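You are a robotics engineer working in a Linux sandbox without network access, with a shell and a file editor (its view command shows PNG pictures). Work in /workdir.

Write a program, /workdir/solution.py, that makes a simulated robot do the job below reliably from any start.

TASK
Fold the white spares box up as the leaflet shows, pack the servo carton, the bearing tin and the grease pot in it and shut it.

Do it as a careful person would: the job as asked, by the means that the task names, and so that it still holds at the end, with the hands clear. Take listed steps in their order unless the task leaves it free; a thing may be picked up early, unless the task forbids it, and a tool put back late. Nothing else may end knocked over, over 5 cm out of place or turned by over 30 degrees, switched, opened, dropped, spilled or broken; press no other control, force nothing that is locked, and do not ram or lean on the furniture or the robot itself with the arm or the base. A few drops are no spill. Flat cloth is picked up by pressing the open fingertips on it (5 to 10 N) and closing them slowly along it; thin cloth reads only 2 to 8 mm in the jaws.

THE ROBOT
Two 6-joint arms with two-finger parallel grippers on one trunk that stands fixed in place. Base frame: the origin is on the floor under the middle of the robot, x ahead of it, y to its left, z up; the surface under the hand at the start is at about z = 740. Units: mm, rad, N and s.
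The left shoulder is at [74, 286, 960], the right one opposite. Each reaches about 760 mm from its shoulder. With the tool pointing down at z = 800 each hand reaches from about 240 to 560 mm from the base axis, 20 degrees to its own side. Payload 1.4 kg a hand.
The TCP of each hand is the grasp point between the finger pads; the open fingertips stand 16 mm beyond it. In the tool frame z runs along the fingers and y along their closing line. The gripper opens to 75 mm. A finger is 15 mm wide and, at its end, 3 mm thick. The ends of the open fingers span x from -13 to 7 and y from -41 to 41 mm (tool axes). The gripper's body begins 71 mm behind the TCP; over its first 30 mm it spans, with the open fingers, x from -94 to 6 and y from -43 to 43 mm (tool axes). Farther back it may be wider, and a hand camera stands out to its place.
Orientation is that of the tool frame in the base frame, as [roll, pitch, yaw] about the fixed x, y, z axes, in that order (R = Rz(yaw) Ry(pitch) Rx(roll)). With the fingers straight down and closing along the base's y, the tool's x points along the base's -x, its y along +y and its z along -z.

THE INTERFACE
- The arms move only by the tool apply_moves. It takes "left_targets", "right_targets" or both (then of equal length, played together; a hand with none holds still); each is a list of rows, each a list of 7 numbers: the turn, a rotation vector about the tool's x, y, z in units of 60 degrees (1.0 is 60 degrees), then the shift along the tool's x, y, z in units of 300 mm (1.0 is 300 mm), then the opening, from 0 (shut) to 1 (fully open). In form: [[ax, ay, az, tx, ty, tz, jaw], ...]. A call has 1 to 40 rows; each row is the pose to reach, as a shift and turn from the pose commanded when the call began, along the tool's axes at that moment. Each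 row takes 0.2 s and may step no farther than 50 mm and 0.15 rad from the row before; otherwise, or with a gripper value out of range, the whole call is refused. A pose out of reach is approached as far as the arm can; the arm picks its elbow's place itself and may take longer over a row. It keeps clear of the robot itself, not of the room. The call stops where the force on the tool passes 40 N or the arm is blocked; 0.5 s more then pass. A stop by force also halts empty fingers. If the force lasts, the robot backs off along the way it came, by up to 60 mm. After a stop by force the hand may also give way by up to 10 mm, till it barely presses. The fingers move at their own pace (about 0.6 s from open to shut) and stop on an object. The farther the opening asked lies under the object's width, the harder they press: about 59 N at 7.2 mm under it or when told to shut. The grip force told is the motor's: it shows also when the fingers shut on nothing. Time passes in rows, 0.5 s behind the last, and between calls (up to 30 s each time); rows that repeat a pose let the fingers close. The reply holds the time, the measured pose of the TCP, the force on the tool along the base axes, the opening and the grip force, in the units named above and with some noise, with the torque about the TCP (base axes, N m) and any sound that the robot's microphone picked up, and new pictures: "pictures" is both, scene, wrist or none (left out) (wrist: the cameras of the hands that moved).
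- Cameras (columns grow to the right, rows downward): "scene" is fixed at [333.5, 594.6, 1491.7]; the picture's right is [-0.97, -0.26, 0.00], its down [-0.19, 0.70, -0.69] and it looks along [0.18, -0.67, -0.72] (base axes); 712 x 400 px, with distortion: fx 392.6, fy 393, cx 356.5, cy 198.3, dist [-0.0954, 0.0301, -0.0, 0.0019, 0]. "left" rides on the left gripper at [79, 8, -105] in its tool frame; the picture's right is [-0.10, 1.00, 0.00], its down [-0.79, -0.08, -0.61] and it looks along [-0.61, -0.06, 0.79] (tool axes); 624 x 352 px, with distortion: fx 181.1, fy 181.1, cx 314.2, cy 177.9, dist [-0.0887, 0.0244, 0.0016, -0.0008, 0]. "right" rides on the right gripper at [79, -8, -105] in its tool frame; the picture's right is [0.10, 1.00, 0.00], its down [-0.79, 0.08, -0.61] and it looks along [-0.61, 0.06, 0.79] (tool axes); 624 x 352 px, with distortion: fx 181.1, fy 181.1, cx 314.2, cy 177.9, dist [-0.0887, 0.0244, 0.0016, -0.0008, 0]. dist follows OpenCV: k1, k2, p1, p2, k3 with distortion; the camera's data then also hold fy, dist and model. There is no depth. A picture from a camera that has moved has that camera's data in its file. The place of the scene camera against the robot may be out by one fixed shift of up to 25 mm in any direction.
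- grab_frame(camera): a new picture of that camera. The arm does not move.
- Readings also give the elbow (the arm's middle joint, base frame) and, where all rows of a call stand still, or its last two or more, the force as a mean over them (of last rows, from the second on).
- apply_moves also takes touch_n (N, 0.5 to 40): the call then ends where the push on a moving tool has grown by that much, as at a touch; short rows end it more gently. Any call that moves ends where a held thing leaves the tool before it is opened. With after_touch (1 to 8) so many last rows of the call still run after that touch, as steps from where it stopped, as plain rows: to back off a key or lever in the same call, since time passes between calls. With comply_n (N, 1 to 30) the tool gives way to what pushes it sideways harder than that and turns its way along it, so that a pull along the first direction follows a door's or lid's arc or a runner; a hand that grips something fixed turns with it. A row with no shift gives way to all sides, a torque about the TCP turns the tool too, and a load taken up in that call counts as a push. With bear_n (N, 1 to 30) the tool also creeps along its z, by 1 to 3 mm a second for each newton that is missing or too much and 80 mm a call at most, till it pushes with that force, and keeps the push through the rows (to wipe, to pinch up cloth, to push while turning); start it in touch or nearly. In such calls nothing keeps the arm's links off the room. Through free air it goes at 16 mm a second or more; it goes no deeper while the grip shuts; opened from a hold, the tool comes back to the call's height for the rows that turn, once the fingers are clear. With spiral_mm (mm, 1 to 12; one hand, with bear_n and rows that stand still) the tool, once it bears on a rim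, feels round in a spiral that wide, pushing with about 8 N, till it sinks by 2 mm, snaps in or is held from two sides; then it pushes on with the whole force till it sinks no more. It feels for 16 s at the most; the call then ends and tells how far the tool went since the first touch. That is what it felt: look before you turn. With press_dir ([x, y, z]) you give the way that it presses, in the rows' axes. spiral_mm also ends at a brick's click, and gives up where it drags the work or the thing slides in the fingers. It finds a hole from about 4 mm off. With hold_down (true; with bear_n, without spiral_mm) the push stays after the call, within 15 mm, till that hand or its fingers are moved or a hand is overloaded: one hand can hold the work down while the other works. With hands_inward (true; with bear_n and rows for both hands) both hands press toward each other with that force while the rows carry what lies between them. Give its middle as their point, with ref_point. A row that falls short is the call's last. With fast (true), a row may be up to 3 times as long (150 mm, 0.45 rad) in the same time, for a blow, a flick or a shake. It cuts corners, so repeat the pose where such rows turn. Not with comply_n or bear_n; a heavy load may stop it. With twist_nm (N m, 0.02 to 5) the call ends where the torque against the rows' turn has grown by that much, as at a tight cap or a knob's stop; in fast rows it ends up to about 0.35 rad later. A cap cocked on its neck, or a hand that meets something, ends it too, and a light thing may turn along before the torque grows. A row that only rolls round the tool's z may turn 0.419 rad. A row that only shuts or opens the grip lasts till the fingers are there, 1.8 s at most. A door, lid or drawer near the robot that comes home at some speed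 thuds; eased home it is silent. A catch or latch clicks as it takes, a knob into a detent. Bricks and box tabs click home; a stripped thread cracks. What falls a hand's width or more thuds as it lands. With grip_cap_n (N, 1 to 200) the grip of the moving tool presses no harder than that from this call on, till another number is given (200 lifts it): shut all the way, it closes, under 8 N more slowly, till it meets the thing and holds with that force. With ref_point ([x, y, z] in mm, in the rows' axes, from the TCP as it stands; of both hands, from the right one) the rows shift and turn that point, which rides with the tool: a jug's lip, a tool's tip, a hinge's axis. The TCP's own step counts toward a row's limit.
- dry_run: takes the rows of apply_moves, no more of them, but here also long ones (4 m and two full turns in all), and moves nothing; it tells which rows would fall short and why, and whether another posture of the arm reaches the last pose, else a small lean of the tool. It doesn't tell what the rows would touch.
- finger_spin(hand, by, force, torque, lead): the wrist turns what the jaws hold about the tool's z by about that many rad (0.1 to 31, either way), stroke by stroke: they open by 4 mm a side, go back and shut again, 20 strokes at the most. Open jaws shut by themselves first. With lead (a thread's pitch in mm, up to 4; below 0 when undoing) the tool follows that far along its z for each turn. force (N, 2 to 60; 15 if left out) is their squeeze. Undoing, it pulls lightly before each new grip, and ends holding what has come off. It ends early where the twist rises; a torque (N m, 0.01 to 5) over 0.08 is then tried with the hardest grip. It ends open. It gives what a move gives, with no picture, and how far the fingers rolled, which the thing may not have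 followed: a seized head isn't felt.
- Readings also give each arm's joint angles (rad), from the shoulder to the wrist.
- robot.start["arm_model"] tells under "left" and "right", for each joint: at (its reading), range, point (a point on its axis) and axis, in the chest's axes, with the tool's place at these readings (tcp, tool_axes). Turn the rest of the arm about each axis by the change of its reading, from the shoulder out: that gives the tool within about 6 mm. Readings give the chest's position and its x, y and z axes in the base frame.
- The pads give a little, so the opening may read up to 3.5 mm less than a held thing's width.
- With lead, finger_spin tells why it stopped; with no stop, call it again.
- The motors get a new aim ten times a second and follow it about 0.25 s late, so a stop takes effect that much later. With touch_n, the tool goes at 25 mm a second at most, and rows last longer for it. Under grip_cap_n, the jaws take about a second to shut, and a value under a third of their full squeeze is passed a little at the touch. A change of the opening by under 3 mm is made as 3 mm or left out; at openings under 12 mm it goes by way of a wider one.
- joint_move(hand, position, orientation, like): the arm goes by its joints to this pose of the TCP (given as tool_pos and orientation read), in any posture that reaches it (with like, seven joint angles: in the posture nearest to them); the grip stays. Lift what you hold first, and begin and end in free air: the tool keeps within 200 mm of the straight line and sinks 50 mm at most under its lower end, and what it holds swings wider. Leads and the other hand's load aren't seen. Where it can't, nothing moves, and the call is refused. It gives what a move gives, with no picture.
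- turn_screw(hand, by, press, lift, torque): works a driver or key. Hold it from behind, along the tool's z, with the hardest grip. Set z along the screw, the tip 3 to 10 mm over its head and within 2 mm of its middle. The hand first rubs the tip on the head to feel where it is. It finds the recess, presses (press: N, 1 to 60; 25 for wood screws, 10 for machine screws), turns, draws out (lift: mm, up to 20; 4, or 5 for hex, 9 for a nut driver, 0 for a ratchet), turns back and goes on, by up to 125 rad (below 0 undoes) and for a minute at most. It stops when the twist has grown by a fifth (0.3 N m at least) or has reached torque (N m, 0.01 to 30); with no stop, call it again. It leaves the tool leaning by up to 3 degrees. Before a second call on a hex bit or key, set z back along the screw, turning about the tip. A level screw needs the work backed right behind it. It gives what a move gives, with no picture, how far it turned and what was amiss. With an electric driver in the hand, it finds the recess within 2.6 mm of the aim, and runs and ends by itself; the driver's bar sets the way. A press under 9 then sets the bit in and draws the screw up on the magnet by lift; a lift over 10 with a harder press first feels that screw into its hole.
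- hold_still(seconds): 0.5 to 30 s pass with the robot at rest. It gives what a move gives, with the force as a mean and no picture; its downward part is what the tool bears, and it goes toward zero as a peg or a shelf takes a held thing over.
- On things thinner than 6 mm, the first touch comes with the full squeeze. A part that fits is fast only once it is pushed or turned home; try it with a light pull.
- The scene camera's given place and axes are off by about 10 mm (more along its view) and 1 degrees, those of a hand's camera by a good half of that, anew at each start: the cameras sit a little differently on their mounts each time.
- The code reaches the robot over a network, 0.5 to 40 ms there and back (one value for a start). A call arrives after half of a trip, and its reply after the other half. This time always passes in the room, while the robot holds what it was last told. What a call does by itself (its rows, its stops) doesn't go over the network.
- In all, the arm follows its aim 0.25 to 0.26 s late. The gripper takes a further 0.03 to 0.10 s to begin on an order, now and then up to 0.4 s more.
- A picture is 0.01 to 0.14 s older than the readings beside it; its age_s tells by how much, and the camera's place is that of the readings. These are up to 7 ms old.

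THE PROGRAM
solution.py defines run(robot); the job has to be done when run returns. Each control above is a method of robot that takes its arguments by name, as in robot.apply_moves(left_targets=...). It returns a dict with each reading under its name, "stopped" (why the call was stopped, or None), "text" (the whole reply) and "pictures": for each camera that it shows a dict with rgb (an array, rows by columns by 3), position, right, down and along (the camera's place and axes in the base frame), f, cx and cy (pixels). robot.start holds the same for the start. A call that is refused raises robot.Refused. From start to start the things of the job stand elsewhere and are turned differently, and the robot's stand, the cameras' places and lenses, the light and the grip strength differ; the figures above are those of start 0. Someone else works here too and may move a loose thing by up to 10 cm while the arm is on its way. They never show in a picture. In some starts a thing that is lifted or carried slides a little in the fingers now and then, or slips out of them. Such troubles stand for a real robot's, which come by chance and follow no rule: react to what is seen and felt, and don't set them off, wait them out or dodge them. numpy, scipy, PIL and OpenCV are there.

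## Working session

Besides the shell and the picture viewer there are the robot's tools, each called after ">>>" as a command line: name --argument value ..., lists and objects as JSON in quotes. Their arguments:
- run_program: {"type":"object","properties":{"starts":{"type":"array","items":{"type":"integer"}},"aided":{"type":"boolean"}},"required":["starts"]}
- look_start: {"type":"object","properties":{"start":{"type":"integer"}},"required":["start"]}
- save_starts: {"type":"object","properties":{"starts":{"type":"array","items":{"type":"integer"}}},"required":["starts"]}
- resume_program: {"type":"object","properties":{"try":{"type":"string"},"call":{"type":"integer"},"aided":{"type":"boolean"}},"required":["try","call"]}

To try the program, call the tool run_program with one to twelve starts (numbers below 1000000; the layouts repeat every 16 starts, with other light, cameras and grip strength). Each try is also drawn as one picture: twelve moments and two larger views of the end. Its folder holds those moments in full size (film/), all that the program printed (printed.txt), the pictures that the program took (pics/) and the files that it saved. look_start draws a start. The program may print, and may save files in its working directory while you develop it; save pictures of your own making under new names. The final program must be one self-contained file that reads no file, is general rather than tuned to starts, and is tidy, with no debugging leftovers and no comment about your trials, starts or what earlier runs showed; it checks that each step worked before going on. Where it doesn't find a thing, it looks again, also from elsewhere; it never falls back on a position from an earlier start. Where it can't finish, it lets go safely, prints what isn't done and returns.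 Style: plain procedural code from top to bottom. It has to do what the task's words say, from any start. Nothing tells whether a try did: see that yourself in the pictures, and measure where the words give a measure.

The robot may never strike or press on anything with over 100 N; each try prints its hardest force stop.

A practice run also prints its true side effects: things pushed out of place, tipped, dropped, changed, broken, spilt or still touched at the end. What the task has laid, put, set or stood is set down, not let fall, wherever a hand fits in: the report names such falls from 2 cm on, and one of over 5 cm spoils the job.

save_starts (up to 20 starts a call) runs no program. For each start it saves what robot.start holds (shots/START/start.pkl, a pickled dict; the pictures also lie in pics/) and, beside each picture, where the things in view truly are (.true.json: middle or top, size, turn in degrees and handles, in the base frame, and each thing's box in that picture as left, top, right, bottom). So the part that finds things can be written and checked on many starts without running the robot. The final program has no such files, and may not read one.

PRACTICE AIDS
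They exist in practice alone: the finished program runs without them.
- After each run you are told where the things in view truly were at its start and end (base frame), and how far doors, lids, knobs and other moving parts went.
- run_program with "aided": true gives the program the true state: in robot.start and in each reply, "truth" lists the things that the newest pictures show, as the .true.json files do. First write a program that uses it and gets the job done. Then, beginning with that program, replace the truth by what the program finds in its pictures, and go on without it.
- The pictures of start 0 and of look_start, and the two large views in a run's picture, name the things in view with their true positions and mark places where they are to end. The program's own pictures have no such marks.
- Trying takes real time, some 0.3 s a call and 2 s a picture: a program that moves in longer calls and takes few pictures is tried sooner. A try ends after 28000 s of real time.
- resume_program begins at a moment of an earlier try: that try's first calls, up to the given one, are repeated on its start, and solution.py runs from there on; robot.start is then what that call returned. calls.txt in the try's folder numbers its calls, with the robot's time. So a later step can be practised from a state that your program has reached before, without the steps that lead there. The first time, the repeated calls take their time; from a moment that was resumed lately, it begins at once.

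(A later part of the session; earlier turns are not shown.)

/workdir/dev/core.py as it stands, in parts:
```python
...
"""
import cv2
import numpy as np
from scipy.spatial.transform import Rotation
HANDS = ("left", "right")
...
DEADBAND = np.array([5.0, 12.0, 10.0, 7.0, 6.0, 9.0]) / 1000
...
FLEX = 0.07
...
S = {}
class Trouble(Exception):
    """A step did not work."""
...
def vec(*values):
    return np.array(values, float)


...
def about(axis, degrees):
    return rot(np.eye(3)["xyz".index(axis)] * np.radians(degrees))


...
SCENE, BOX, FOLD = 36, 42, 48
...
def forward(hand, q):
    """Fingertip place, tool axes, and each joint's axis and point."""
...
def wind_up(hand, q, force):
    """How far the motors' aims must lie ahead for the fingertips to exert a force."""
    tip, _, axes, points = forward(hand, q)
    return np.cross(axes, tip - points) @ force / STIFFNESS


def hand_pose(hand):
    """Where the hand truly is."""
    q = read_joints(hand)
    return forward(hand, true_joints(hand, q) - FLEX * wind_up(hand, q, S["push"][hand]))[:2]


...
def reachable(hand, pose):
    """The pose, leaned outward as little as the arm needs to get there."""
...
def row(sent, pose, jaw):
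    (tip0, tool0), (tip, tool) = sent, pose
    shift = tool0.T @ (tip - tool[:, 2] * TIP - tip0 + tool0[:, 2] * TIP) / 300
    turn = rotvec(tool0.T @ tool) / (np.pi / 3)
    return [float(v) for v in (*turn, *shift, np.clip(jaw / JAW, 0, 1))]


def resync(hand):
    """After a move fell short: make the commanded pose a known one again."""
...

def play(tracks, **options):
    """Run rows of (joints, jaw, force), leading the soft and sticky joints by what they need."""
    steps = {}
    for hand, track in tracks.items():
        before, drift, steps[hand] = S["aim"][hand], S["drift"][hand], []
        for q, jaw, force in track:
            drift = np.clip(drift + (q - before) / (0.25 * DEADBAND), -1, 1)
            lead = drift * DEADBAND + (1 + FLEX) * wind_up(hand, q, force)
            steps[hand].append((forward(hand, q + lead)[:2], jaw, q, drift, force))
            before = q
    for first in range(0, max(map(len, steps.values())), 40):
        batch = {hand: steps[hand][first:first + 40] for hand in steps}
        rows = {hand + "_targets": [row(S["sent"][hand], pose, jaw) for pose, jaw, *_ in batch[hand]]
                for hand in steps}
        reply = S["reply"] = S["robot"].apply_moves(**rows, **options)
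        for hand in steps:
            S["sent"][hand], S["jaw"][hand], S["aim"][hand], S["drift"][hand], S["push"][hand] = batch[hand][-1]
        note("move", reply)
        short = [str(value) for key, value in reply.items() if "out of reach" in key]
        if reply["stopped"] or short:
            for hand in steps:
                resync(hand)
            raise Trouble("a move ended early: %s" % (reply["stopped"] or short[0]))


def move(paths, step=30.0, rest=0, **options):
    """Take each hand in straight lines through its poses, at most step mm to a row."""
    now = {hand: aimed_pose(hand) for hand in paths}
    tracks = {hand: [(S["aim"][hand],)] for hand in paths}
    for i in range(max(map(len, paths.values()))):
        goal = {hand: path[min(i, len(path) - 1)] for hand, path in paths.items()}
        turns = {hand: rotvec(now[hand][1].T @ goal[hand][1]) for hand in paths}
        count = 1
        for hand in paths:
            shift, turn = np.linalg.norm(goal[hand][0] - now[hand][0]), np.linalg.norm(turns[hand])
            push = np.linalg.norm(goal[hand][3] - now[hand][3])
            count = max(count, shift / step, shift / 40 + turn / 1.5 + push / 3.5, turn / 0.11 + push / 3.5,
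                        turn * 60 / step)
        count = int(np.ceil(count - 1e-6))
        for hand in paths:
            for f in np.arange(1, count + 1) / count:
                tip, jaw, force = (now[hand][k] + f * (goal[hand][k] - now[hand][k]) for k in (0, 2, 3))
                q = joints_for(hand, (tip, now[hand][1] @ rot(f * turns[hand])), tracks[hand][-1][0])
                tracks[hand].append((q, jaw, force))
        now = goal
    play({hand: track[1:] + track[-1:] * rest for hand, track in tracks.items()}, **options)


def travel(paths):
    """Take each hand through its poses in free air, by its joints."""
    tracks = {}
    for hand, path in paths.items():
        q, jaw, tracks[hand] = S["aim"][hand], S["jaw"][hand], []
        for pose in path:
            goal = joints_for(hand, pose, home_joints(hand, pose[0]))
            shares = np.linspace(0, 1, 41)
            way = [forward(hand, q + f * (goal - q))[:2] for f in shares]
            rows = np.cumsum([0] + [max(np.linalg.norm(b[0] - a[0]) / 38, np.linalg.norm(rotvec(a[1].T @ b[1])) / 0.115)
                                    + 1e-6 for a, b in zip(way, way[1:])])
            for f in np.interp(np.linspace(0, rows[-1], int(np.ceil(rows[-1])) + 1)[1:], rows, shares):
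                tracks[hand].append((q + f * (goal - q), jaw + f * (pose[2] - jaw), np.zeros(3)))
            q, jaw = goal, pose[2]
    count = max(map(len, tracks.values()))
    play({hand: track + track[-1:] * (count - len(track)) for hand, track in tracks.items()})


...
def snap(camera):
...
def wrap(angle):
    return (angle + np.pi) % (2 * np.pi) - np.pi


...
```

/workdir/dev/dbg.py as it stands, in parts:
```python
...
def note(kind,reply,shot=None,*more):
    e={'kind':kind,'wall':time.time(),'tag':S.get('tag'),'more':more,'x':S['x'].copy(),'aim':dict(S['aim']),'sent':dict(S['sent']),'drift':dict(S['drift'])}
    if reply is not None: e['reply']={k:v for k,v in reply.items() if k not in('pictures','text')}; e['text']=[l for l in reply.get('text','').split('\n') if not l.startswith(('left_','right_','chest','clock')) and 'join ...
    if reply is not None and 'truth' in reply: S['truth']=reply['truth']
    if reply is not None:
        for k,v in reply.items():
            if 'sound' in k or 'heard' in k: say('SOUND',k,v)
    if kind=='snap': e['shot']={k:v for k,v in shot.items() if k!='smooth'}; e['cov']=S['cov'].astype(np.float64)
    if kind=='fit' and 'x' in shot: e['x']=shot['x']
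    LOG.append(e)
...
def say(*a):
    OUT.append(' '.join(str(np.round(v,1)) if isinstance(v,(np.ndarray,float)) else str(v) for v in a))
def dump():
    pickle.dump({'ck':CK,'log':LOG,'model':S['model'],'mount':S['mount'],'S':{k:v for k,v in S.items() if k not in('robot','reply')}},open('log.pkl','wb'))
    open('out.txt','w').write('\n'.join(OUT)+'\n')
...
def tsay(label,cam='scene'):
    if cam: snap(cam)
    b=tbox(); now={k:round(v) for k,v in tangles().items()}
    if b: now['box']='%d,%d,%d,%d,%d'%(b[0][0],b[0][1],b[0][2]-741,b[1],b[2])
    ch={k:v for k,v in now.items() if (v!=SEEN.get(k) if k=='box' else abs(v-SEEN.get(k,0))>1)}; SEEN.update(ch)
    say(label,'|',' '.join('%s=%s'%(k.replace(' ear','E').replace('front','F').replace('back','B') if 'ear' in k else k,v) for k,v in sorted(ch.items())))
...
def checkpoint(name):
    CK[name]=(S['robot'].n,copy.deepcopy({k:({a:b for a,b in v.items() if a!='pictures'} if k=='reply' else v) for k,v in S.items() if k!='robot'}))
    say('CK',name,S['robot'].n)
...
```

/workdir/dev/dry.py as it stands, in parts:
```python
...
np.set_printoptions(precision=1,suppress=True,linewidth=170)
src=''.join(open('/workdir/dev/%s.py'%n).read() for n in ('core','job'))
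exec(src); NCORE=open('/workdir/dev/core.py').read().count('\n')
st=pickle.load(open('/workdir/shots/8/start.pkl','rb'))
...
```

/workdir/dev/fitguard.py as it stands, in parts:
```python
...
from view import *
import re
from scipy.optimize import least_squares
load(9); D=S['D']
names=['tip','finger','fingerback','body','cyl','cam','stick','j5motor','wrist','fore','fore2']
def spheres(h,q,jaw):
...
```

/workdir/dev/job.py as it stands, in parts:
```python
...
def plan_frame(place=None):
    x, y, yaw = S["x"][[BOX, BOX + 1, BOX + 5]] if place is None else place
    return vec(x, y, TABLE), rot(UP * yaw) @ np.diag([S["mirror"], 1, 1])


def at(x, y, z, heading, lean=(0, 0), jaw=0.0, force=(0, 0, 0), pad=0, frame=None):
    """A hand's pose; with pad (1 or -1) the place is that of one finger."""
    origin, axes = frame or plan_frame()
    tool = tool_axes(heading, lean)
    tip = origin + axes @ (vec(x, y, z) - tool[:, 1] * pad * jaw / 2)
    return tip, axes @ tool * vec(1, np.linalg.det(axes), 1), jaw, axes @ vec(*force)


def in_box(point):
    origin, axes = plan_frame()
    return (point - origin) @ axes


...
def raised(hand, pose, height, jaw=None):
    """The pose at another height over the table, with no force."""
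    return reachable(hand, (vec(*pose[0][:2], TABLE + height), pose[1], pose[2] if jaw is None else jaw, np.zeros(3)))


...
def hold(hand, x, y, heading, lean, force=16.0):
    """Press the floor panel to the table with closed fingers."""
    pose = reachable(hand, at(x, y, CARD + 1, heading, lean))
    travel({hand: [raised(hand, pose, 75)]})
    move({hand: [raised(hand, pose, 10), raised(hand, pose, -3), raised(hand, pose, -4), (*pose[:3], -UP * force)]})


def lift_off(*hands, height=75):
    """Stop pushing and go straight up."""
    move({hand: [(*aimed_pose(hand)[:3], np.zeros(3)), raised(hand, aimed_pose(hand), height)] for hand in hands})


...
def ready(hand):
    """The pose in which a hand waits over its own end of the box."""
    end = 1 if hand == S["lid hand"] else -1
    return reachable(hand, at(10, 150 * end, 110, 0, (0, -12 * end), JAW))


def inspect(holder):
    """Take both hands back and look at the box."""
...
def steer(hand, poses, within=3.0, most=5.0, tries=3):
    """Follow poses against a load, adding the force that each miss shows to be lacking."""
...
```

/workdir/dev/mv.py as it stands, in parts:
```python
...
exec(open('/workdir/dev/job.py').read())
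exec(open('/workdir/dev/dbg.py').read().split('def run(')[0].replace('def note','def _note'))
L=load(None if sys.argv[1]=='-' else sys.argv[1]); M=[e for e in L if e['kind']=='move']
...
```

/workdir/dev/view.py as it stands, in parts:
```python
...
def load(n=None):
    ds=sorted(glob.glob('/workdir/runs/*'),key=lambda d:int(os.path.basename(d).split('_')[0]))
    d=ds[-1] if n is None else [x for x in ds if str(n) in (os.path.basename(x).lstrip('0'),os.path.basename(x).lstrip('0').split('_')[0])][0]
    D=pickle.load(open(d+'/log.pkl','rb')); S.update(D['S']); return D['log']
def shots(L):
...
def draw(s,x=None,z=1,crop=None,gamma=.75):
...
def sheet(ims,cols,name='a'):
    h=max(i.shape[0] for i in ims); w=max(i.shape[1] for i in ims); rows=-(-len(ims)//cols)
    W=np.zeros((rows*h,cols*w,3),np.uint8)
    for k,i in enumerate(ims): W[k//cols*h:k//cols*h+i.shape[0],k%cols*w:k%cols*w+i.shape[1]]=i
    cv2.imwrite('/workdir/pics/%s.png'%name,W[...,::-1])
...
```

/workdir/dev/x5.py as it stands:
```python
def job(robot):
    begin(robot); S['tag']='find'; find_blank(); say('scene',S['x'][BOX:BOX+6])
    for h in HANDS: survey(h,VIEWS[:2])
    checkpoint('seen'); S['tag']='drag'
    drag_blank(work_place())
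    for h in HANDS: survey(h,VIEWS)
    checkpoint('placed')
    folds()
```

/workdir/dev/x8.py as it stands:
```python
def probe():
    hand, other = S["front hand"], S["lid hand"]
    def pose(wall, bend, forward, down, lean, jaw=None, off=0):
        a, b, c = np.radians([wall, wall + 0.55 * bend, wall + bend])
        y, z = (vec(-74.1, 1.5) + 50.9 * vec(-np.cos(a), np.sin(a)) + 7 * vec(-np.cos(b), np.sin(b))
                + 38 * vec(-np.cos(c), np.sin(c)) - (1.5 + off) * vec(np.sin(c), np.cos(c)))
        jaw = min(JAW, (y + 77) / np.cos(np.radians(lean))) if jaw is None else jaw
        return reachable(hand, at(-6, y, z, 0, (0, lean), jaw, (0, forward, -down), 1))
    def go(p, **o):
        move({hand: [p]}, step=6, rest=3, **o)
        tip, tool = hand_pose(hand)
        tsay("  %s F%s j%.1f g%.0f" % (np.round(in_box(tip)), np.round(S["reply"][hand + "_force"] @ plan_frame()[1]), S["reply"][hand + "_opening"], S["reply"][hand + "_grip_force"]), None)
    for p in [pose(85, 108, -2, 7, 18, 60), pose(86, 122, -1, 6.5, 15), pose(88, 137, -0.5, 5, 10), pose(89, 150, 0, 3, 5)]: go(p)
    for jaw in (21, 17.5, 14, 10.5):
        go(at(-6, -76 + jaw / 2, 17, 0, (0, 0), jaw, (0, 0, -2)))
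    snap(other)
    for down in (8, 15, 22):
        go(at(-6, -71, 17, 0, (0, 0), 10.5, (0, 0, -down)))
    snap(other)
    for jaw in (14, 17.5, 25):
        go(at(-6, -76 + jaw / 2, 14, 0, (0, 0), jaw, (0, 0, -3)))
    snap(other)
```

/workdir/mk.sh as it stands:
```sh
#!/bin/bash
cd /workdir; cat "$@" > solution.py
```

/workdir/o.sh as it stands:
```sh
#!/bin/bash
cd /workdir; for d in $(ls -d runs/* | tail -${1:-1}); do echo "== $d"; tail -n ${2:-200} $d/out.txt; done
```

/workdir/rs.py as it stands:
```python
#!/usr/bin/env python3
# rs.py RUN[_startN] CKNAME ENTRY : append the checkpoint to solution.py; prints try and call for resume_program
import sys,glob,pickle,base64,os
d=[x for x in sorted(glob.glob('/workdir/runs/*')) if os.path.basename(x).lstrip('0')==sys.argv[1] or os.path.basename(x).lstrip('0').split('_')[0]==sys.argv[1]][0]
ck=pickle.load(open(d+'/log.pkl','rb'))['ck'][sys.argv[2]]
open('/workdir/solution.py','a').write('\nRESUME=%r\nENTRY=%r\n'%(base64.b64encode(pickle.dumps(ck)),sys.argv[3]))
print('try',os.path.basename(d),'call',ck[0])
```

>>> resume_program --try "027_start0" --call 184 --aided true

```text
start 0: the program ran to its end; ended at 312 s after 7 calls; force stops 0; side effects: spares box is still touched; spares box front is still touched; spares box inner is still touched; picture: runs/028_start0/film.png
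truly, at the start (base frame, mm): white spares box middle [419.0, -33.0, 741.0], turned 28.0 degrees; servo carton middle [520.0, -328.0, 750.0], turned 93.0 degrees; white spares box inside top [418.0, -31.0, 743.0], turned 28.0 degrees; bearing tin middle [435.0, -281.0, 749.0], turned -64.0 degrees; grease pot middle [580.0, -243.0, 750.0], turned -107.0 degrees; white spares box left back ear middle [269.0, -1.0, 741.0], turned to 0.0 degrees (shut 90.0, open 0.0); white spares box left lid wing middle [231.0, 90.0, 741.0], turned to 0.0 degrees (shut 90.0, open 0.0); white spares box back wall middle [372.0, 55.0, 741.0], turned to -0.0 degrees (shut 90.0, open 0.0); white spares box lid middle [326.0, 138.0, 741.0], turned to -0.0 degrees (shut 90.0, open 0.0); white spares box left front ear middle [364.0, -177.0, 741.0], turned to -0.0 degrees (shut 90.0, open 0.0); white spares box left side middle [316.0, -89.0, 741.0], turned to 0.0 degrees (shut 90.0, open 0.0); white spares box lid flap middle [284.0, 217.0, 741.0], turned to 0.0 degrees (shut 90.0, open 0.0); white spares box right lid wing middle [418.0, 191.0, 741.0], turned to 0.0 degrees (shut 90.0, open 0.0); white spares box right back ear middle [475.0, 110.0, 741.0], turned to 0.0 degrees (shut 90.0, open 0.0); white spares box wall top middle [480.0, -146.0, 741.0], turned to -0.0 degrees (shut 90.0, open 0.0); white spares box inner wall middle [494.0, -171.0, 741.0], turned to -0.0 degrees (shut 90.0, open 0.0)
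truly, at the end (base frame, mm): white spares box middle [393.0, 14.0, 742.0], turned 21.0 degrees; servo carton middle [520.0, -328.0, 750.0], turned 93.0 degrees; white spares box inside top [392.0, 15.0, 743.0], turned 21.0 degrees; bearing tin middle [435.0, -281.0, 749.0], turned -64.0 degrees; grease pot middle [580.0, -243.0, 750.0], turned -107.0 degrees; white spares box inner wall middle [414.0, -43.0, 773.0], turned to 103.0 degrees (shut 90.0, open 0.0); white spares box front wall middle [419.0, -56.0, 767.0], turned to 88.9 degrees (shut 90.0, open 0.0); white spares box wall top middle [418.0, -54.0, 794.0], turned to 57.9 degrees (shut 90.0, open 0.0); white spares box left front ear middle [359.0, -76.0, 768.0], turned to 89.5 degrees (shut 90.0, open 0.0); white spares box right front ear middle [477.0, -30.0, 768.0], turned to 89.5 degrees (shut 90.0, open 0.0); white spares box back wall middle [357.0, 107.0, 742.0], turned to 0.1 degrees (shut 90.0, open 0.0); white spares box left back ear middle [305.0, 61.0, 768.0], turned to 80.4 degrees (shut 90.0, open 0.0); white spares box right back ear middle [425.0, 111.0, 768.0], turned to 72.2 degrees (shut 90.0, open 0.0); white spares box left side middle [306.0, -20.0, 767.0], turned to 87.1 degrees (shut 90.0, open 0.0); white spares box right side middle [479.0, 47.0, 767.0], turned to 87.1 degrees (shut 90.0, open 0.0); white spares box lid middle [322.0, 195.0, 742.0], turned to -0.1 degrees (shut 90.0, open 0.0)
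truly, parts that move: white spares box left back ear turns from 90 (shut) to 0 (open) degrees: 0 at the start, 0 to 80.4 on the way, 80.4 at the end; white spares box left lid wing turns from 90 (shut) to 0 (open) degrees: 0 at the start, 0 to 0.1 on the way, 0.1 at the end; white spares box back wall turns from 90 (shut) to 0 (open) degrees: -0 at the start, -0 to 0.2 on the way, 0.1 at the end; white spares box lid turns from 90 (shut) to 0 (open) degrees: -0 at the start, -0.2 to -0 on the way, -0.1 at the end; white spares box left front ear turns from 90 (shut) to 0 (open) degrees: -0 at the start, -0 to 116.9 on the way, 89.5 at the end; white spares box left side turns from 90 (shut) to 0 (open) degrees: 0 at the start, 0 to 87.1 on the way, 87.1 at the end; white spares box lid flap turns from 90 (shut) to 0 (open) degrees: 0 at the start, 0 to 0 on the way, 0 at the end; white spares box right lid wing turns from 90 (shut) to 0 (open) degrees: 0 at the start, 0 to 0.1 on the way, 0.1 at the end
```

```bash
cd /workdir; ./o.sh
```

```text
== runs/028_start0
  [ -2. -56.  44.] F[-2.  1.  9.] j60.9 g2 | BE+=72 BE-=80 box=393,13,0,21,0 front=92 FE+=112 FE-=117 inner=39 side+=84 side-=84 top=53
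  [ -3. -54.  46.] F[-3. -1. 11.] j43.8 g15 | box=393,14,0,21,0 FE-=115 inner=58 side-=86 top=41
  [ -3. -55.  45.] F[-3. -2. 13.] j40.6 g24 | FE+=108 FE-=112 inner=74 top=30
  [ -4. -62.  25.] F[-3. -1.  2.] j30.4 g1 | front=88 FE+=89 FE-=89 inner=90 side+=86 top=56
EXC Trouble('a move ended early: stopped in row 4 (right hand): the held thing left the tool; the commanded pose is now the measured one') [('run', 1141), ('probe', 1080), ('go', 1075), ('move', 328), ('play', 305)]
at exc | box=393,14,1,21,0 inner=103 top=58
```

```bash
cd /workdir; python3 - <<'E'
import sys; sys.path.insert(0,'dev')
from view import *
L=load()
for e in L[-4:]:
    if 'reply' in e: print(e['kind'],e['text'],{k:e['reply'].get(k) for k in ('left_force','right_force','left_tool_pos','right_tool_pos','right_opening')})
print(L[-1]['reply'].keys())
E
tail -3 runs/028_start0/calls.txt | cut -c1-300
```

```text
move [] {'left_force': [1.5, -1.3, 13.4], 'right_force': [-1.9, -2.9, 13.0], 'left_tool_pos': [369.4, 37.4, 763.6], 'right_tool_pos': [414.8, -45.4, 800.8], 'right_opening': 40.6}
move [] {'left_force': [1.4, -0.5, 15.0], 'right_force': [-2.1, -2.3, 2.3], 'left_tool_pos': [369.3, 37.4, 763.6], 'right_tool_pos': [415.1, -49.9, 781.4], 'right_opening': 30.4}
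move ['stopped in row 4 (right hand): the held thing left the tool; the commanded pose is now the measured one'] {'left_force': [-0.1, 0.1, 0.5], 'right_force': [1.5, 0.7, -0.9], 'left_tool_pos': [372.8, 32.7, 769.7], 'right_tool_pos': [416.2, -53.7, 780.9], 'right_opening': 20.3}
snap ['taken'] {'left_force': None, 'right_force': None, 'left_tool_pos': None, 'right_tool_pos': None, 'right_opening': None}
dict_keys(['stopped', 'taken', 'truth'])
189 311.5 s apply_moves
190 312.2 s joint_move
191 312.3 s grab_frame
```

```bash
cd /workdir
python3 - <<'E'
s=open('dev/core.py').read()
s=s.replace('''        if reply["stopped"] or short:
            for hand in steps:
                resync(hand)
''','''        if reply["stopped"] or short:
            for hand in HANDS if reply["stopped"] else steps:
                resync(hand)
''')
open('dev/core.py','w').write(s)
s=open('dev/x8.py').read()
s=s.replace('''    for p in [pose(85, 108, -2, 7, 18, 60), pose(86, 122, -1, 6.5, 15), pose(88, 137, -0.5, 5, 10), pose(89, 150, 0, 3, 5)]: go(p)
''','''    steer(hand, [pose(80, 90, -2.5, 5.5, 20, 75), pose(81, 105, -2, 6, 20, 72)], 3.5)
    steer(hand, [pose(84, 122, -2, 6, 15, 56), pose(87, 137, -2, 4.5, 10, 42), pose(89, 150, -1, 2.5, 5)], 4, tries=1)
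''')
open('dev/x8.py','w').write(s)
E
./mk.sh dev/core.py dev/job.py dev/x5.py dev/x8.py dev/dbg.py && ./rs.py 27 level probe
```

```text
try 027_start0 call 184
```

>>> resume_program --try "027_start0" --call 184 --aided true

```text
start 0: the program ran to its end; ended at 329 s after 22 calls; force stops 0; side effects: spares box is still touched; picture: runs/029_start0/film.png
truly, at the start (base frame, mm): white spares box middle [419.0, -33.0, 741.0], turned 28.0 degrees; servo carton middle [520.0, -328.0, 750.0], turned 93.0 degrees; white spares box inside top [418.0, -31.0, 743.0], turned 28.0 degrees; bearing tin middle [435.0, -281.0, 749.0], turned -64.0 degrees; grease pot middle [580.0, -243.0, 750.0], turned -107.0 degrees; white spares box left back ear middle [269.0, -1.0, 741.0], turned to 0.0 degrees (shut 90.0, open 0.0); white spares box left lid wing middle [231.0, 90.0, 741.0], turned to 0.0 degrees (shut 90.0, open 0.0); white spares box back wall middle [372.0, 55.0, 741.0], turned to -0.0 degrees (shut 90.0, open 0.0); white spares box lid middle [326.0, 138.0, 741.0], turned to -0.0 degrees (shut 90.0, open 0.0); white spares box left front ear middle [364.0, -177.0, 741.0], turned to -0.0 degrees (shut 90.0, open 0.0); white spares box left side middle [316.0, -89.0, 741.0], turned to 0.0 degrees (shut 90.0, open 0.0); white spares box lid flap middle [284.0, 217.0, 741.0], turned to 0.0 degrees (shut 90.0, open 0.0); white spares box right lid wing middle [418.0, 191.0, 741.0], turned to 0.0 degrees (shut 90.0, open 0.0); white spares box right back ear middle [475.0, 110.0, 741.0], turned to 0.0 degrees (shut 90.0, open 0.0); white spares box wall top middle [480.0, -146.0, 741.0], turned to -0.0 degrees (shut 90.0, open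 0.0); white spares box inner wall middle [494.0, -171.0, 741.0], turned to -0.0 degrees (shut 90.0, open 0.0)
truly, at the end (base frame, mm): white spares box middle [393.0, 14.0, 741.0], turned 21.0 degrees; servo carton middle [520.0, -328.0, 750.0], turned 93.0 degrees; white spares box inside top [392.0, 15.0, 743.0], turned 21.0 degrees; bearing tin middle [435.0, -281.0, 749.0], turned -64.0 degrees; grease pot middle [580.0, -243.0, 750.0], turned -107.0 degrees; white spares box front wall middle [419.0, -56.0, 767.0], turned to 89.8 degrees (shut 90.0, open 0.0); white spares box inner wall middle [417.0, -49.0, 770.0], turned to 108.8 degrees (shut 90.0, open 0.0); white spares box wall top middle [418.0, -53.0, 794.0], turned to 69.5 degrees (shut 90.0, open 0.0); white spares box left front ear middle [359.0, -75.0, 768.0], turned to 89.6 degrees (shut 90.0, open 0.0); white spares box back wall middle [357.0, 107.0, 741.0], turned to 0.1 degrees (shut 90.0, open 0.0); white spares box left back ear middle [306.0, 61.0, 768.0], turned to 80.4 degrees (shut 90.0, open 0.0); white spares box right back ear middle [425.0, 111.0, 768.0], turned to 72.2 degrees (shut 90.0, open 0.0); white spares box left side middle [306.0, -20.0, 767.0], turned to 88.3 degrees (shut 90.0, open 0.0); white spares box right side middle [479.0, 47.0, 767.0], turned to 88.3 degrees (shut 90.0, open 0.0); white spares box lid middle [323.0, 195.0, 742.0], turned to -0.1 degrees (shut 90.0, open 0.0); white spares box left lid wing middle [222.0, 159.0, 742.0], turned to 0.1 degrees (shut 90.0, open 0.0)
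truly, parts that move: white spares box left back ear turns from 90 (shut) to 0 (open) degrees: 0 at the start, 0 to 80.4 on the way, 80.4 at the end; white spares box left lid wing turns from 90 (shut) to 0 (open) degrees: 0 at the start, 0 to 0.1 on the way, 0.1 at the end; white spares box back wall turns from 90 (shut) to 0 (open) degrees: -0 at the start, -0 to 0.1 on the way, 0.1 at the end; white spares box lid turns from 90 (shut) to 0 (open) degrees: -0 at the start, -0.1 to -0 on the way, -0.1 at the end; white spares box left front ear turns from 90 (shut) to 0 (open) degrees: -0 at the start, -0 to 115.2 on the way, 89.6 at the end; white spares box left side turns from 90 (shut) to 0 (open) degrees: 0 at the start, 0 to 89.9 on the way, 88.3 at the end; white spares box lid flap turns from 90 (shut) to 0 (open) degrees: 0 at the start, 0 to 0 on the way, 0 at the end; white spares box right lid wing turns from 90 (shut) to 0 (open) degrees: 0 at the start, 0 to 0 on the way, 0 at the end
```

```bash
cd /workdir; ./o.sh
```

```text
== runs/029_start0
  miss [-5. -1.  1.] F[ 0.  -2.5 -5.5] j75 | BE+=72 BE-=80 box=393,13,0,21,0 front=80 FE+=94 FE-=98 inner=37 side+=80 side-=80 top=55
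  miss [-4.  1. -0.] F[-0.5 -2.7 -5.2] j75 | front=78 FE+=92 FE-=96
  miss [-4.  2. -0.] F[-0.9 -2.6 -5.2] j75 | FE+=90 FE-=94
  miss [-3. -1. -7.] F[-1.3 -1.7 -5.9] j72 | front=81 FE+=97 FE-=101 side+=82
  miss [-4. -5.  1.] F[-1.6 -1.5 -7.7] j72 | front=86 FE+=102 FE-=106 inner=41 side+=85 side-=86 top=59
  miss [-3. -5.  1.] F[-2.  -2.4 -7.3] j72 | 
  miss [-4.  1.  8.] F[ 0. -2. -6.] j56 | FE+=89 FE-=89 inner=48 side+=90 side-=90 top=81
  miss [-3.  1. -0.] F[-0.5 -2.3 -2.3] j42 | inner=51 top=83
  miss [-2.  1. -4.] F[-0.8 -1.2 -0.3] j30 | front=88 inner=57 top=87
  [ -3. -67.  23.] F[-3. -2.  4.] j20.6 g3 | inner=64 top=96
  [ -3. -68.  23.] F[1. 0. 6.] j19.6 g18 | inner=67 top=94
  [ -3. -68.  23.] F[ 3. -0.  5.] j17.8 g32 | front=90 inner=77 top=86
  [ -3. -70.  24.] F[-1. -0.  4.] j13.6 g26 | inner=97 side+=88 side-=88 top=73
  [ -3. -70.  24.] F[ 0. -1. 10.] j13.3 g24 | 
  [ -3. -70.  25.] F[ 1. -1. 18.] j13.3 g24 | 
  [ -3. -70.  26.] F[-1. -1. 24.] j12.9 g22 | inner=99
  [ -7. -71.   4.] F[ 1. -1.  3.] j13.6 g0 | inner=109 top=70
  [ -8. -70.   4.] F[-2. -1.  0.] j17.8 g0 | 
  [ -8. -69.   5.] F[-2. -1.  2.] j24.8 g0 | box=393,14,0,21,0
```

```bash
cd /workdir; python3 - <<'E'
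import sys; sys.path.insert(0,'dev')
from view import *
L=load(); ks=set()
for e in L:
    if 'reply' in e:
        ks|=set(e['reply'].keys())
        if e['text'] and e['kind']=='move': print(e['text'])
print(ks)
print([t for t in L[-1]['reply']['truth'] if 'inner' in t['name'] or 'top' in t['name']])
SS=shots(L)
sheet([draw(s,None,2,(0,0,330,352)) for s in SS[-3:][::2]],2)
E
```

```text
{'stopped', 'right_opening', 'right_torque', 'right_grip_force', 'left_tool_pos', 'left_force', 'right_force', 'taken', 'clock', 'chest position', "right joints allow a turn about the tool's z of", 'right_mean force', 'right_elbow', 'right_orientation', 'left_torque', 'left_joint angles', 'right_joint angles', 'left_mean force', 'left_elbow', 'left_orientation', 'truth', 'left_grip_force', 'right_tool_pos', 'left_opening', 'chest axes'}
[{'name': 'white spares box inner wall', 'centre': [417.0, -49.0, 770.0], 'handles': [[416.0, -49.0, 753.0]], 'moves': 'turns', 'axis': [-0.93, -0.36, 0.0], 'pivot': [417.0, -50.0, 795.0], 'now': 108.8, 'shut_open': [90.0, 0.0]}, {'name': 'white spares box wall top', 'centre': [418.0, -53.0, 794.0], 'moves': 'turns', 'axis': [-0.93, -0.36, 0.0], 'pivot': [419.0, -56.0, 792.0], 'now': 69.5, 'shut_open': [90.0, 0.0]}]
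```

View /workdir/pics/a.png

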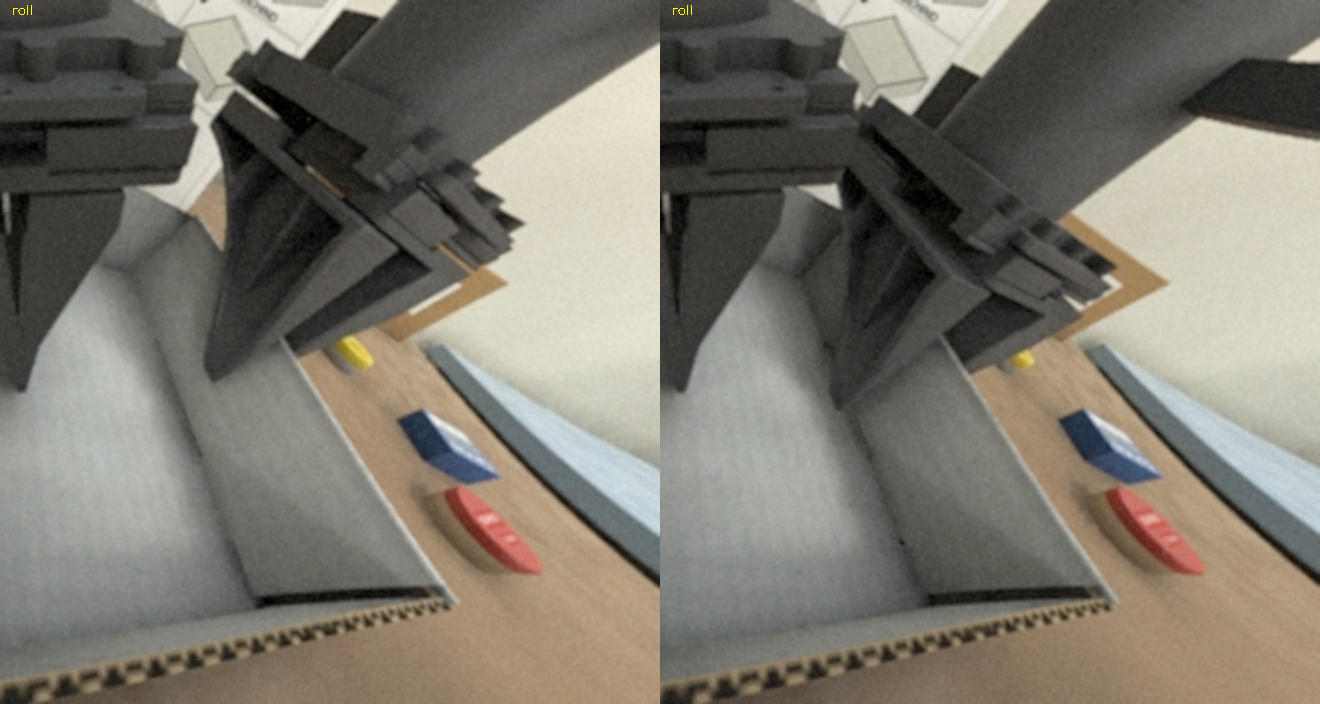

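```bash
cd /workdir; cat > dev/x9.py <<'E'
def probe2():
    hand, other = S["front hand"], S["lid hand"]
    def go(p, **o):
        move({hand: [p]}, step=6, rest=3, **o)
        tip, tool = hand_pose(hand)
        tsay("  %s F%s j%.1f g%.0f" % (np.round(in_box(tip)), np.round(S["reply"][hand + "_force"] @ plan_frame()[1]), S["reply"][hand + "_opening"], S["reply"][hand + "_grip_force"]), None)
    go(at(-6, -70, 14, 0, (0, 0), 25))
    for jaw, down in ((14, 0), (9.5, 6), (6, 12), (6, 20), (9.5, 20), (13, 10), (25, 0)):
        go(at(-6, -71, 14, 0, (0, 0), jaw, (0, 0, -down)))
    snap(other)
    checkpoint("squeezed")
    go(at(-6, -71, 70, 0, (0, 0), 25))
    go(at(-6, -69, 70, 0, (0, 0), 0))
    for down in (5, 15, 22): go(at(-6, -69, 56, 0, (0, 0), 0, (0, 0, -down)))
    lift_off(hand, height=80)
    inspect(other)
    snap("scene")
    tsay("rolled", None)
    checkpoint("rolled")
E
python3 - <<'E'
import pickle
p='runs/029_start0/log.pkl'; D=pickle.load(open(p,'rb')); e=[e for e in D['log'] if e['kind']=='move'][-1]
st=dict(D['S']); st['reply']=e['reply']; D['ck']['end']=(206,st); pickle.dump(D,open(p,'wb'))
E
tail -1 runs/029_start0/calls.txt
python3 - <<'E'
s=open('/workdir/dev/dbg.py').read()
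s=s.replace("    dump()","    checkpoint('end'); dump()")
open('/workdir/dev/dbg.py','w').write(s)
E
./mk.sh dev/core.py dev/job.py dev/x5.py dev/x9.py dev/dbg.py && ./rs.py 29 end probe2
```

```text
206 329.1 s grab_frame
try 029_start0 call 206
```

>>> resume_program --try "029_start0" --call 206 --aided true

```text
start 0: the program ran to its end; ended at 337 s after 6 calls; force stops 0; side effects: spares box front is still touched; spares box inner is still touched; picture: runs/030_start0/film.png
truly, at the start (base frame, mm): white spares box middle [419.0, -33.0, 741.0], turned 28.0 degrees; servo carton middle [520.0, -328.0, 750.0], turned 93.0 degrees; white spares box inside top [418.0, -31.0, 743.0], turned 28.0 degrees; bearing tin middle [435.0, -281.0, 749.0], turned -64.0 degrees; grease pot middle [580.0, -243.0, 750.0], turned -107.0 degrees; white spares box left back ear middle [269.0, -1.0, 741.0], turned to 0.0 degrees (shut 90.0, open 0.0); white spares box left lid wing middle [231.0, 90.0, 741.0], turned to 0.0 degrees (shut 90.0, open 0.0); white spares box back wall middle [372.0, 55.0, 741.0], turned to -0.0 degrees (shut 90.0, open 0.0); white spares box lid middle [326.0, 138.0, 741.0], turned to -0.0 degrees (shut 90.0, open 0.0); white spares box left front ear middle [364.0, -177.0, 741.0], turned to -0.0 degrees (shut 90.0, open 0.0); white spares box left side middle [316.0, -89.0, 741.0], turned to 0.0 degrees (shut 90.0, open 0.0); white spares box lid flap middle [284.0, 217.0, 741.0], turned to 0.0 degrees (shut 90.0, open 0.0); white spares box right lid wing middle [418.0, 191.0, 741.0], turned to 0.0 degrees (shut 90.0, open 0.0); white spares box right back ear middle [475.0, 110.0, 741.0], turned to 0.0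 degrees (shut 90.0, open 0.0); white spares box wall top middle [480.0, -146.0, 741.0], turned to -0.0 degrees (shut 90.0, open 0.0); white spares box inner wall middle [494.0, -171.0, 741.0], turned to -0.0 degrees (shut 90.0, open 0.0)
truly, at the end (base frame, mm): white spares box middle [392.0, 14.0, 742.0], turned 22.0 degrees; servo carton middle [520.0, -328.0, 750.0], turned 93.0 degrees; white spares box inside top [391.0, 15.0, 743.0], turned 22.0 degrees; bearing tin middle [435.0, -281.0, 749.0], turned -64.0 degrees; grease pot middle [580.0, -243.0, 750.0], turned -107.0 degrees; white spares box front wall middle [419.0, -55.0, 767.0], turned to 90.0 degrees (shut 90.0, open 0.0); white spares box inner wall middle [417.0, -49.0, 770.0], turned to 110.6 degrees (shut 90.0, open 0.0); white spares box wall top middle [418.0, -52.0, 794.0], turned to 69.4 degrees (shut 90.0, open 0.0); white spares box left front ear middle [359.0, -75.0, 768.0], turned to 89.6 degrees (shut 90.0, open 0.0); white spares box back wall middle [355.0, 106.0, 742.0], turned to 0.0 degrees (shut 90.0, open 0.0); white spares box left back ear middle [304.0, 60.0, 768.0], turned to 80.2 degrees (shut 90.0, open 0.0); white spares box right back ear middle [423.0, 112.0, 768.0], turned to 72.2 degrees (shut 90.0, open 0.0); white spares box left side middle [306.0, -20.0, 767.0], turned to 88.3 degrees (shut 90.0, open 0.0); white spares box right side middle [478.0, 48.0, 767.0], turned to 88.3 degrees (shut 90.0, open 0.0); white spares box lid middle [320.0, 194.0, 742.0], turned to -0.0 degrees (shut 90.0, open 0.0); white spares box left lid wing middle [220.0, 158.0, 742.0], turned to 0.1 degrees (shut 90.0, open 0.0)
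truly, parts that move: white spares box left back ear turns from 90 (shut) to 0 (open) degrees: 0 at the start, 0 to 80.4 on the way, 80.2 at the end; white spares box left lid wing turns from 90 (shut) to 0 (open) degrees: 0 at the start, 0 to 0.1 on the way, 0.1 at the end; white spares box back wall turns from 90 (shut) to 0 (open) degrees: -0 at the start, -0 to 0.1 on the way, 0 at the end; white spares box lid turns from 90 (shut) to 0 (open) degrees: -0 at the start, -0.1 to -0 on the way, -0 at the end; white spares box left front ear turns from 90 (shut) to 0 (open) degrees: -0 at the start, -0 to 115.2 on the way, 89.6 at the end; white spares box left side turns from 90 (shut) to 0 (open) degrees: 0 at the start, 0 to 89.9 on the way, 88.3 at the end; white spares box lid flap turns from 90 (shut) to 0 (open) degrees: 0 at the start, 0 to 0 on the way, 0 at the end; white spares box right lid wing turns from 90 (shut) to 0 (open) degrees: 0 at the start, 0 to 0 on the way, 0 at the end
```

```bash
cd /workdir; ./o.sh
```

```text
== runs/030_start0
  [ -9. -72.   9.] F[2. 0. 0.] j24.8 g0 | BE+=72 BE-=80 box=392,14,0,21,0 front=90 FE-=90 inner=109 side+=88 side-=88 top=70
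  [ -9. -74.   9.] F[ 3.  1. -1.] j13.6 g0 | 
EXC Trouble('a move ended early: stopped in row 5 (right hand): the held thing left the tool; the commanded pose is now the measured one') [('run', 1138), ('probe2', 1074), ('go', 1069), ('move', 328), ('play', 305)]
at exc | box=392,14,1,22,0 inner=111
CK end 212
```

```bash
cd /workdir; python3 - <<'E'
s=open('dev/core.py').read()
a=s.index('def play('); b=s.index('def move(')
new='''def play(tracks, slips=3):
    """Run rows of (joints, jaw, force), leading the soft and sticky joints by what they need."""
    steps = {}
    for hand, track in tracks.items():
        before, drift, steps[hand] = S["aim"][hand], S["drift"][hand], []
        for q, jaw, force in track:
            drift = np.clip(drift + (q - before) / (0.25 * DEADBAND), -1, 1)
            lead = drift * DEADBAND + (1 + FLEX) * wind_up(hand, q, force)
            steps[hand].append((forward(hand, q + lead)[:2], jaw, q, drift, force))
            before = q
    for first in range(0, max(map(len, steps.values())), 40):
        batch = {hand: steps[hand][first:first + 40] for hand in steps}
        rows = {hand + "_targets": [row(S["sent"][hand], pose, jaw) for pose, jaw, *_ in batch[hand]]
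                for hand in steps}
        reply = S["reply"] = S["robot"].apply_moves(**rows)
        for hand in steps:
            S["sent"][hand], S["jaw"][hand], S["aim"][hand], S["drift"][hand], S["push"][hand] = batch[hand][-1]
        note("move", reply)
        short = [str(value) for key, value in reply.items() if "out of reach" in key]
        if reply["stopped"] or short:
            held = {hand: (S["aim"][hand], S["jaw"][hand], S["push"][hand]) for hand in HANDS}
            for hand in HANDS if reply["stopped"] else steps:
                resync(hand)
            slipped = re.search(r"row (\\d+).*left the tool", reply["stopped"] or "")
            if not slipped or not slips:
                raise Trouble("a move ended early: %s" % (reply["stopped"] or short[0]))
            return play(resumed(tracks, first + int(slipped[1]) - 1, held), slips - 1)


def resumed(tracks, index, held):
    """Tracks that go on from a row after a stop has made both arms go slack."""
    count = max(map(len, tracks.values()))
    index, rest = min(index, count - 1), {}
    for hand in HANDS:
        track = tracks.get(hand, [held[hand]] * count)[index:]
        (q, jaw, force), start = track[0], S["aim"][hand]
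        rest[hand] = [(start + f * (q - start), jaw, f * force) for f in np.linspace(0, 1, 9)[1:-1]] + track
    return rest


'''
s=s[:a]+new+s[b:]
s=s.replace("def move(paths, step=30.0, rest=0, **options):","def move(paths, step=30.0, rest=0):").replace("for hand, track in tracks.items()}, **options)","for hand, track in tracks.items()})")
s=s.replace("import cv2\n","import re\n\nimport cv2\n",1)
open('dev/core.py','w').write(s)
s=open('dev/x9.py').read()
s=s.replace("move({hand: [p]}, step=6, rest=3, **o)","move({hand: [p]}, step=6, rest=3)")
s=s.replace('''    go(at(-6, -70, 14, 0, (0, 0), 25))
    for jaw, down in ((14, 0), (9.5, 6), (6, 12), (6, 20), (9.5, 20), (13, 10), (25, 0)):
        go(at(-6, -71, 14, 0, (0, 0), jaw, (0, 0, -down)))''','''    for jaw, down in ((9.5, 0), (9.5, 10), (9.5, 20), (13, 10), (25, 0)):
        go(at(-6, -73, 9, 0, (0, 0), jaw, (0, 0, -down)))''')
s=s.replace('''    go(at(-6, -71, 70, 0, (0, 0), 25))''','''    go(at(-6, -73, 70, 0, (0, 0), 25))''').replace("-69,","-71,")
open('dev/x9.py','w').write(s)
s=open('dev/dbg.py').read()
s=s.replace("            if 'sound' in k or 'heard' in k: say('SOUND',k,v)","            if 'sound' in k or 'heard' in k or 'micro' in k or (k=='stopped' and v): say('!!',k,str(v)[:70])")
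open('dev/dbg.py','w').write(s)
E
./mk.sh dev/core.py dev/job.py dev/x5.py dev/x9.py dev/dbg.py && ./rs.py 30 end probe2
```

```text
try 030_start0 call 212
```

>>> resume_program --try "030_start0" --call 212 --aided true

```text
start 0: the program ran to its end; ended at 361 s after 18 calls; force stops 0; side effects: none; picture: runs/031_start0/film.png
truly, at the start (base frame, mm): white spares box middle [419.0, -33.0, 741.0], turned 28.0 degrees; servo carton middle [520.0, -328.0, 750.0], turned 93.0 degrees; white spares box inside top [418.0, -31.0, 743.0], turned 28.0 degrees; bearing tin middle [435.0, -281.0, 749.0], turned -64.0 degrees; grease pot middle [580.0, -243.0, 750.0], turned -107.0 degrees; white spares box left back ear middle [269.0, -1.0, 741.0], turned to 0.0 degrees (shut 90.0, open 0.0); white spares box left lid wing middle [231.0, 90.0, 741.0], turned to 0.0 degrees (shut 90.0, open 0.0); white spares box back wall middle [372.0, 55.0, 741.0], turned to -0.0 degrees (shut 90.0, open 0.0); white spares box lid middle [326.0, 138.0, 741.0], turned to -0.0 degrees (shut 90.0, open 0.0); white spares box left front ear middle [364.0, -177.0, 741.0], turned to -0.0 degrees (shut 90.0, open 0.0); white spares box left side middle [316.0, -89.0, 741.0], turned to 0.0 degrees (shut 90.0, open 0.0); white spares box lid flap middle [284.0, 217.0, 741.0], turned to 0.0 degrees (shut 90.0, open 0.0); white spares box right lid wing middle [418.0, 191.0, 741.0], turned to 0.0 degrees (shut 90.0, open 0.0); white spares box right back ear middle [475.0, 110.0, 741.0], turned to 0.0 degrees (shut 90.0, open 0.0); white spares box wall top middle [480.0, -146.0, 741.0], turned to -0.0 degrees (shut 90.0, open 0.0); white spares box inner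 wall middle [494.0, -171.0, 741.0], turned to -0.0 degrees (shut 90.0, open 0.0)
truly, at the end (base frame, mm): white spares box middle [392.0, 14.0, 742.0], turned 22.0 degrees; servo carton middle [520.0, -328.0, 750.0], turned 93.0 degrees; white spares box inside top [391.0, 16.0, 743.0], turned 22.0 degrees; bearing tin middle [435.0, -281.0, 749.0], turned -64.0 degrees; grease pot middle [580.0, -243.0, 750.0], turned -107.0 degrees; white spares box wall top middle [418.0, -52.0, 793.0], turned to 83.3 degrees (shut 90.0, open 0.0); white spares box front wall middle [419.0, -55.0, 767.0], turned to 89.5 degrees (shut 90.0, open 0.0); white spares box inner wall middle [417.0, -48.0, 768.0], turned to 95.8 degrees (shut 90.0, open 0.0); white spares box lid middle [319.0, 195.0, 741.0], turned to 0.0 degrees (shut 90.0, open 0.0); white spares box right back ear middle [422.0, 112.0, 768.0], turned to 72.2 degrees (shut 90.0, open 0.0); white spares box back wall middle [355.0, 107.0, 742.0], turned to -0.0 degrees (shut 90.0, open 0.0); white spares box left front ear middle [360.0, -75.0, 768.0], turned to 89.6 degrees (shut 90.0, open 0.0); white spares box left back ear middle [304.0, 61.0, 768.0], turned to 80.2 degrees (shut 90.0, open 0.0); white spares box right lid wing middle [417.0, 237.0, 742.0], turned to 0.1 degrees (shut 90.0, open 0.0); white spares box left lid wing middle [220.0, 158.0, 742.0], turned to 0.1 degrees (shut 90.0, open 0.0); white spares box lid flap middle [286.0, 278.0, 742.0], turned to 0.1 degrees (shut 90.0, open 0.0)
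truly, parts that move: white spares box left back ear turns from 90 (shut) to 0 (open) degrees: 0 at the start, 0 to 80.4 on the way, 80.2 at the end; white spares box left lid wing turns from 90 (shut) to 0 (open) degrees: 0 at the start, 0 to 0.1 on the way, 0.1 at the end; white spares box back wall turns from 90 (shut) to 0 (open) degrees: -0 at the start, -0 to 0.3 on the way, -0 at the end; white spares box lid turns from 90 (shut) to 0 (open) degrees: -0 at the start, -0.1 to -0 on the way, 0 at the end; white spares box left front ear turns from 90 (shut) to 0 (open) degrees: -0 at the start, -0 to 89.7 on the way, 89.6 at the end; white spares box left side turns from 90 (shut) to 0 (open) degrees: 0 at the start, 0 to 88.9 on the way, 88.9 at the end; white spares box lid flap turns from 90 (shut) to 0 (open) degrees: 0 at the start, 0 to 0.1 on the way, 0.1 at the end; white spares box right lid wing turns from 90 (shut) to 0 (open) degrees: 0 at the start, 0 to 0.1 on the way, 0.1 at the end
```

```bash
cd /workdir; ./o.sh
```

```text
== runs/031_start0
  [ -6. -74.   7.] F[-2.  1. -0.] j9.1 g6 | BE+=72 BE-=80 box=392,14,1,22,0 front=90 FE-=90 inner=111 side+=88 side-=88 top=69
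  [ -6. -73.   7.] F[-2.  0.  9.] j9.1 g6 | box=392,14,0,22,0 inner=106 top=74
  [ -6. -74.   6.] F[-3.  0. 20.] j9.4 g6 | inner=104 top=76
  [ -6. -75.   4.] F[-1. -0. 10.] j13.3 g0 | 
  [ -8. -76.   4.] F[-0. -1.  0.] j25.2 g0 | box=392,14,1,22,0
CK squeezed 218
  [ -6. -76.  67.] F[ 0. -0. -1.] j25.2 g0 | 
  [ -8. -72.  68.] F[-1. -1. -0.] j0.0 g42 | 
  [ -5. -71.  56.] F[-3. -1.  6.] j0.0 g43 | box=392,14,0,22,0 inner=100 top=79
!! heard click, click
  [ -5. -71.  57.] F[-0. -0. 18.] j0.0 g42 | inner=98 top=81
  [ -6. -71.  57.] F[-0.  1. 25.] j0.0 g42 | inner=96 top=83
rolled | box=392,14,1,22,0
CK rolled 230
CK end 230
```

```bash
cd /workdir
cat > dev/lid.py <<'E'


def tilted(frame, degrees):
    """A frame tipped forward over the front wall's foot."""
    origin, axes = frame
    turn, foot = about("x", degrees), vec(0, -75.6, 0)
    return origin + axes @ (foot - turn @ foot), axes @ turn


def lid_place(x=385.0):
    return vec(x, -105 * S["mirror"], np.radians(0 if S["mirror"] > 0 else 180))


def raise_back():
    hand, other = S["lid hand"], S["front hand"]
    S["tag"] = "back"
    start, goal = S["x"][[BOX, BOX + 1, BOX + 5]], lid_place()
    change = np.r_[goal[:2] - start[:2], wrap(goal[2] - start[2])]

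    def grip(z, jaw, share=0.0, tilt=0.0):
        return at(0, -70.6, z, 0, (0, 0), jaw, frame=tilted(plan_frame(start + share * change), tilt))

    travel({other: [grip(80, 45)]})
    move({other: [grip(20, 45)]})
    move({other: [grip(20, 5)]}, rest=4)
    tsay("pinched %s %s" % (S["reply"][other + "_opening"], S["reply"][other + "_grip_force"]), None)
    move({other: [grip(22, 5, f) for f in (0, 0.5, 1)]}, step=15)
    S["x"][[BOX, BOX + 1, BOX + 5]] = start + change
    tsay("moved", None)

    def pose(y, z, lean, forward=0.0, up=0.0):
        return reachable(hand, at(0, y, z, 0, (0, -lean), 0, (0, -forward, up)))

    travel({hand: [pose(345, 90, 45)]})
    move({other: [grip(22, 5, 1, 10)], hand: [pose(335, 10, 45)]}, step=10)
    tsay("tilted", None)
    move({hand: [pose(272, 8, 45)]}, step=15)
    move({other: [grip(22, 5, 1, 7), grip(22, 45, 1, 7)]}, step=10, rest=3)
    move({other: [grip(85, 45, 1, 7)]})
    tsay("under", "scene")
    hold(other, -14, 15, 0, (0, 25))
    tsay("held", None)
    for a in (15, 30, 45, 60, 75, 90, 101):
        c, s = np.cos(np.radians(a)), np.sin(np.radians(a))
        move({hand: [pose(74 + 198 * c + 3 * s, 198 * s, 45, 1.4 * s, 1.4 * c)]}, step=20, rest=1)
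        tsay("  %d %s" % (a, np.round(in_box(hand_pose(hand)[0]))), None)
    snap("scene")
    checkpoint("upright")
    move({hand: [pose(74 + 198 * np.cos(np.radians(a)), 198 * np.sin(np.radians(a)), 45) for a in (85, 70, 55, 40, 30)]}, step=20)
    tsay("let go", None)
    move({hand: [pose(300, 110, 40), pose(290, 215, 35)]})
    checkpoint("raised")
    flatten()


def flatten():
    hand, other = S["lid hand"], S["front hand"]

    def pose(a, force=0.0, lever=120):
        c, s = np.cos(np.radians(a)), np.sin(np.radians(a))
        return reachable(hand, at(0, 74 + lever * c, 3 + lever * s, 0, (0, -10), 0, (0, force * s, -force * c)))

    move({hand: [raised(hand, pose(62), 200), pose(62)]})
    for a, f in ((45, 0.5), (30, 1), (15, 2), (0, 4)):
        move({hand: [pose(a, f)]}, step=12, rest=1)
        tsay("  %d %s" % (a, np.round(in_box(hand_pose(hand)[0]))), None)
    S["robot"].hold_still(seconds=3)
    move({hand: [pose(15, 1), pose(30), pose(45), pose(62), raised(hand, pose(62), 200)]}, step=12)
    tsay("flattened once", None)
    S["reply"] = S["robot"].hold_still(seconds=10)
    tsay("later")
    lift_off(other, height=85)
    travel({other: [ready(other)]})
    tsay("free")
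    checkpoint("flat")
E
sed -i "s/for n in ('core','job'))/for n in ('core','job','lid'))/" dev/dry.py
python3 dev/dry.py 'setf(side=88,front_ear=90,back_ear=79,front=90,top=85,inner=95); travel({h:[ready(h)] for h in HANDS}); S["robot"].hold_still=lambda **k:DD(); raise_back()' 392 14 22 1;  ./mk.sh dev/core.py dev/job.py dev/lid.py dev/x5.py dev/dbg.py && ./rs.py 31 rolled raise_back
```

```text
None          2s joint=18(r4) far=-514(rfback)
back         48s joint=10(l4@flatten:443<raise_back:433) far=-502(rfback) r:front=-10(finger@raise_back:405) r:top=-11(finger@raise_back:405) r:inner=-11(finger@raise_back:405)
try 031_start0 call 230
```

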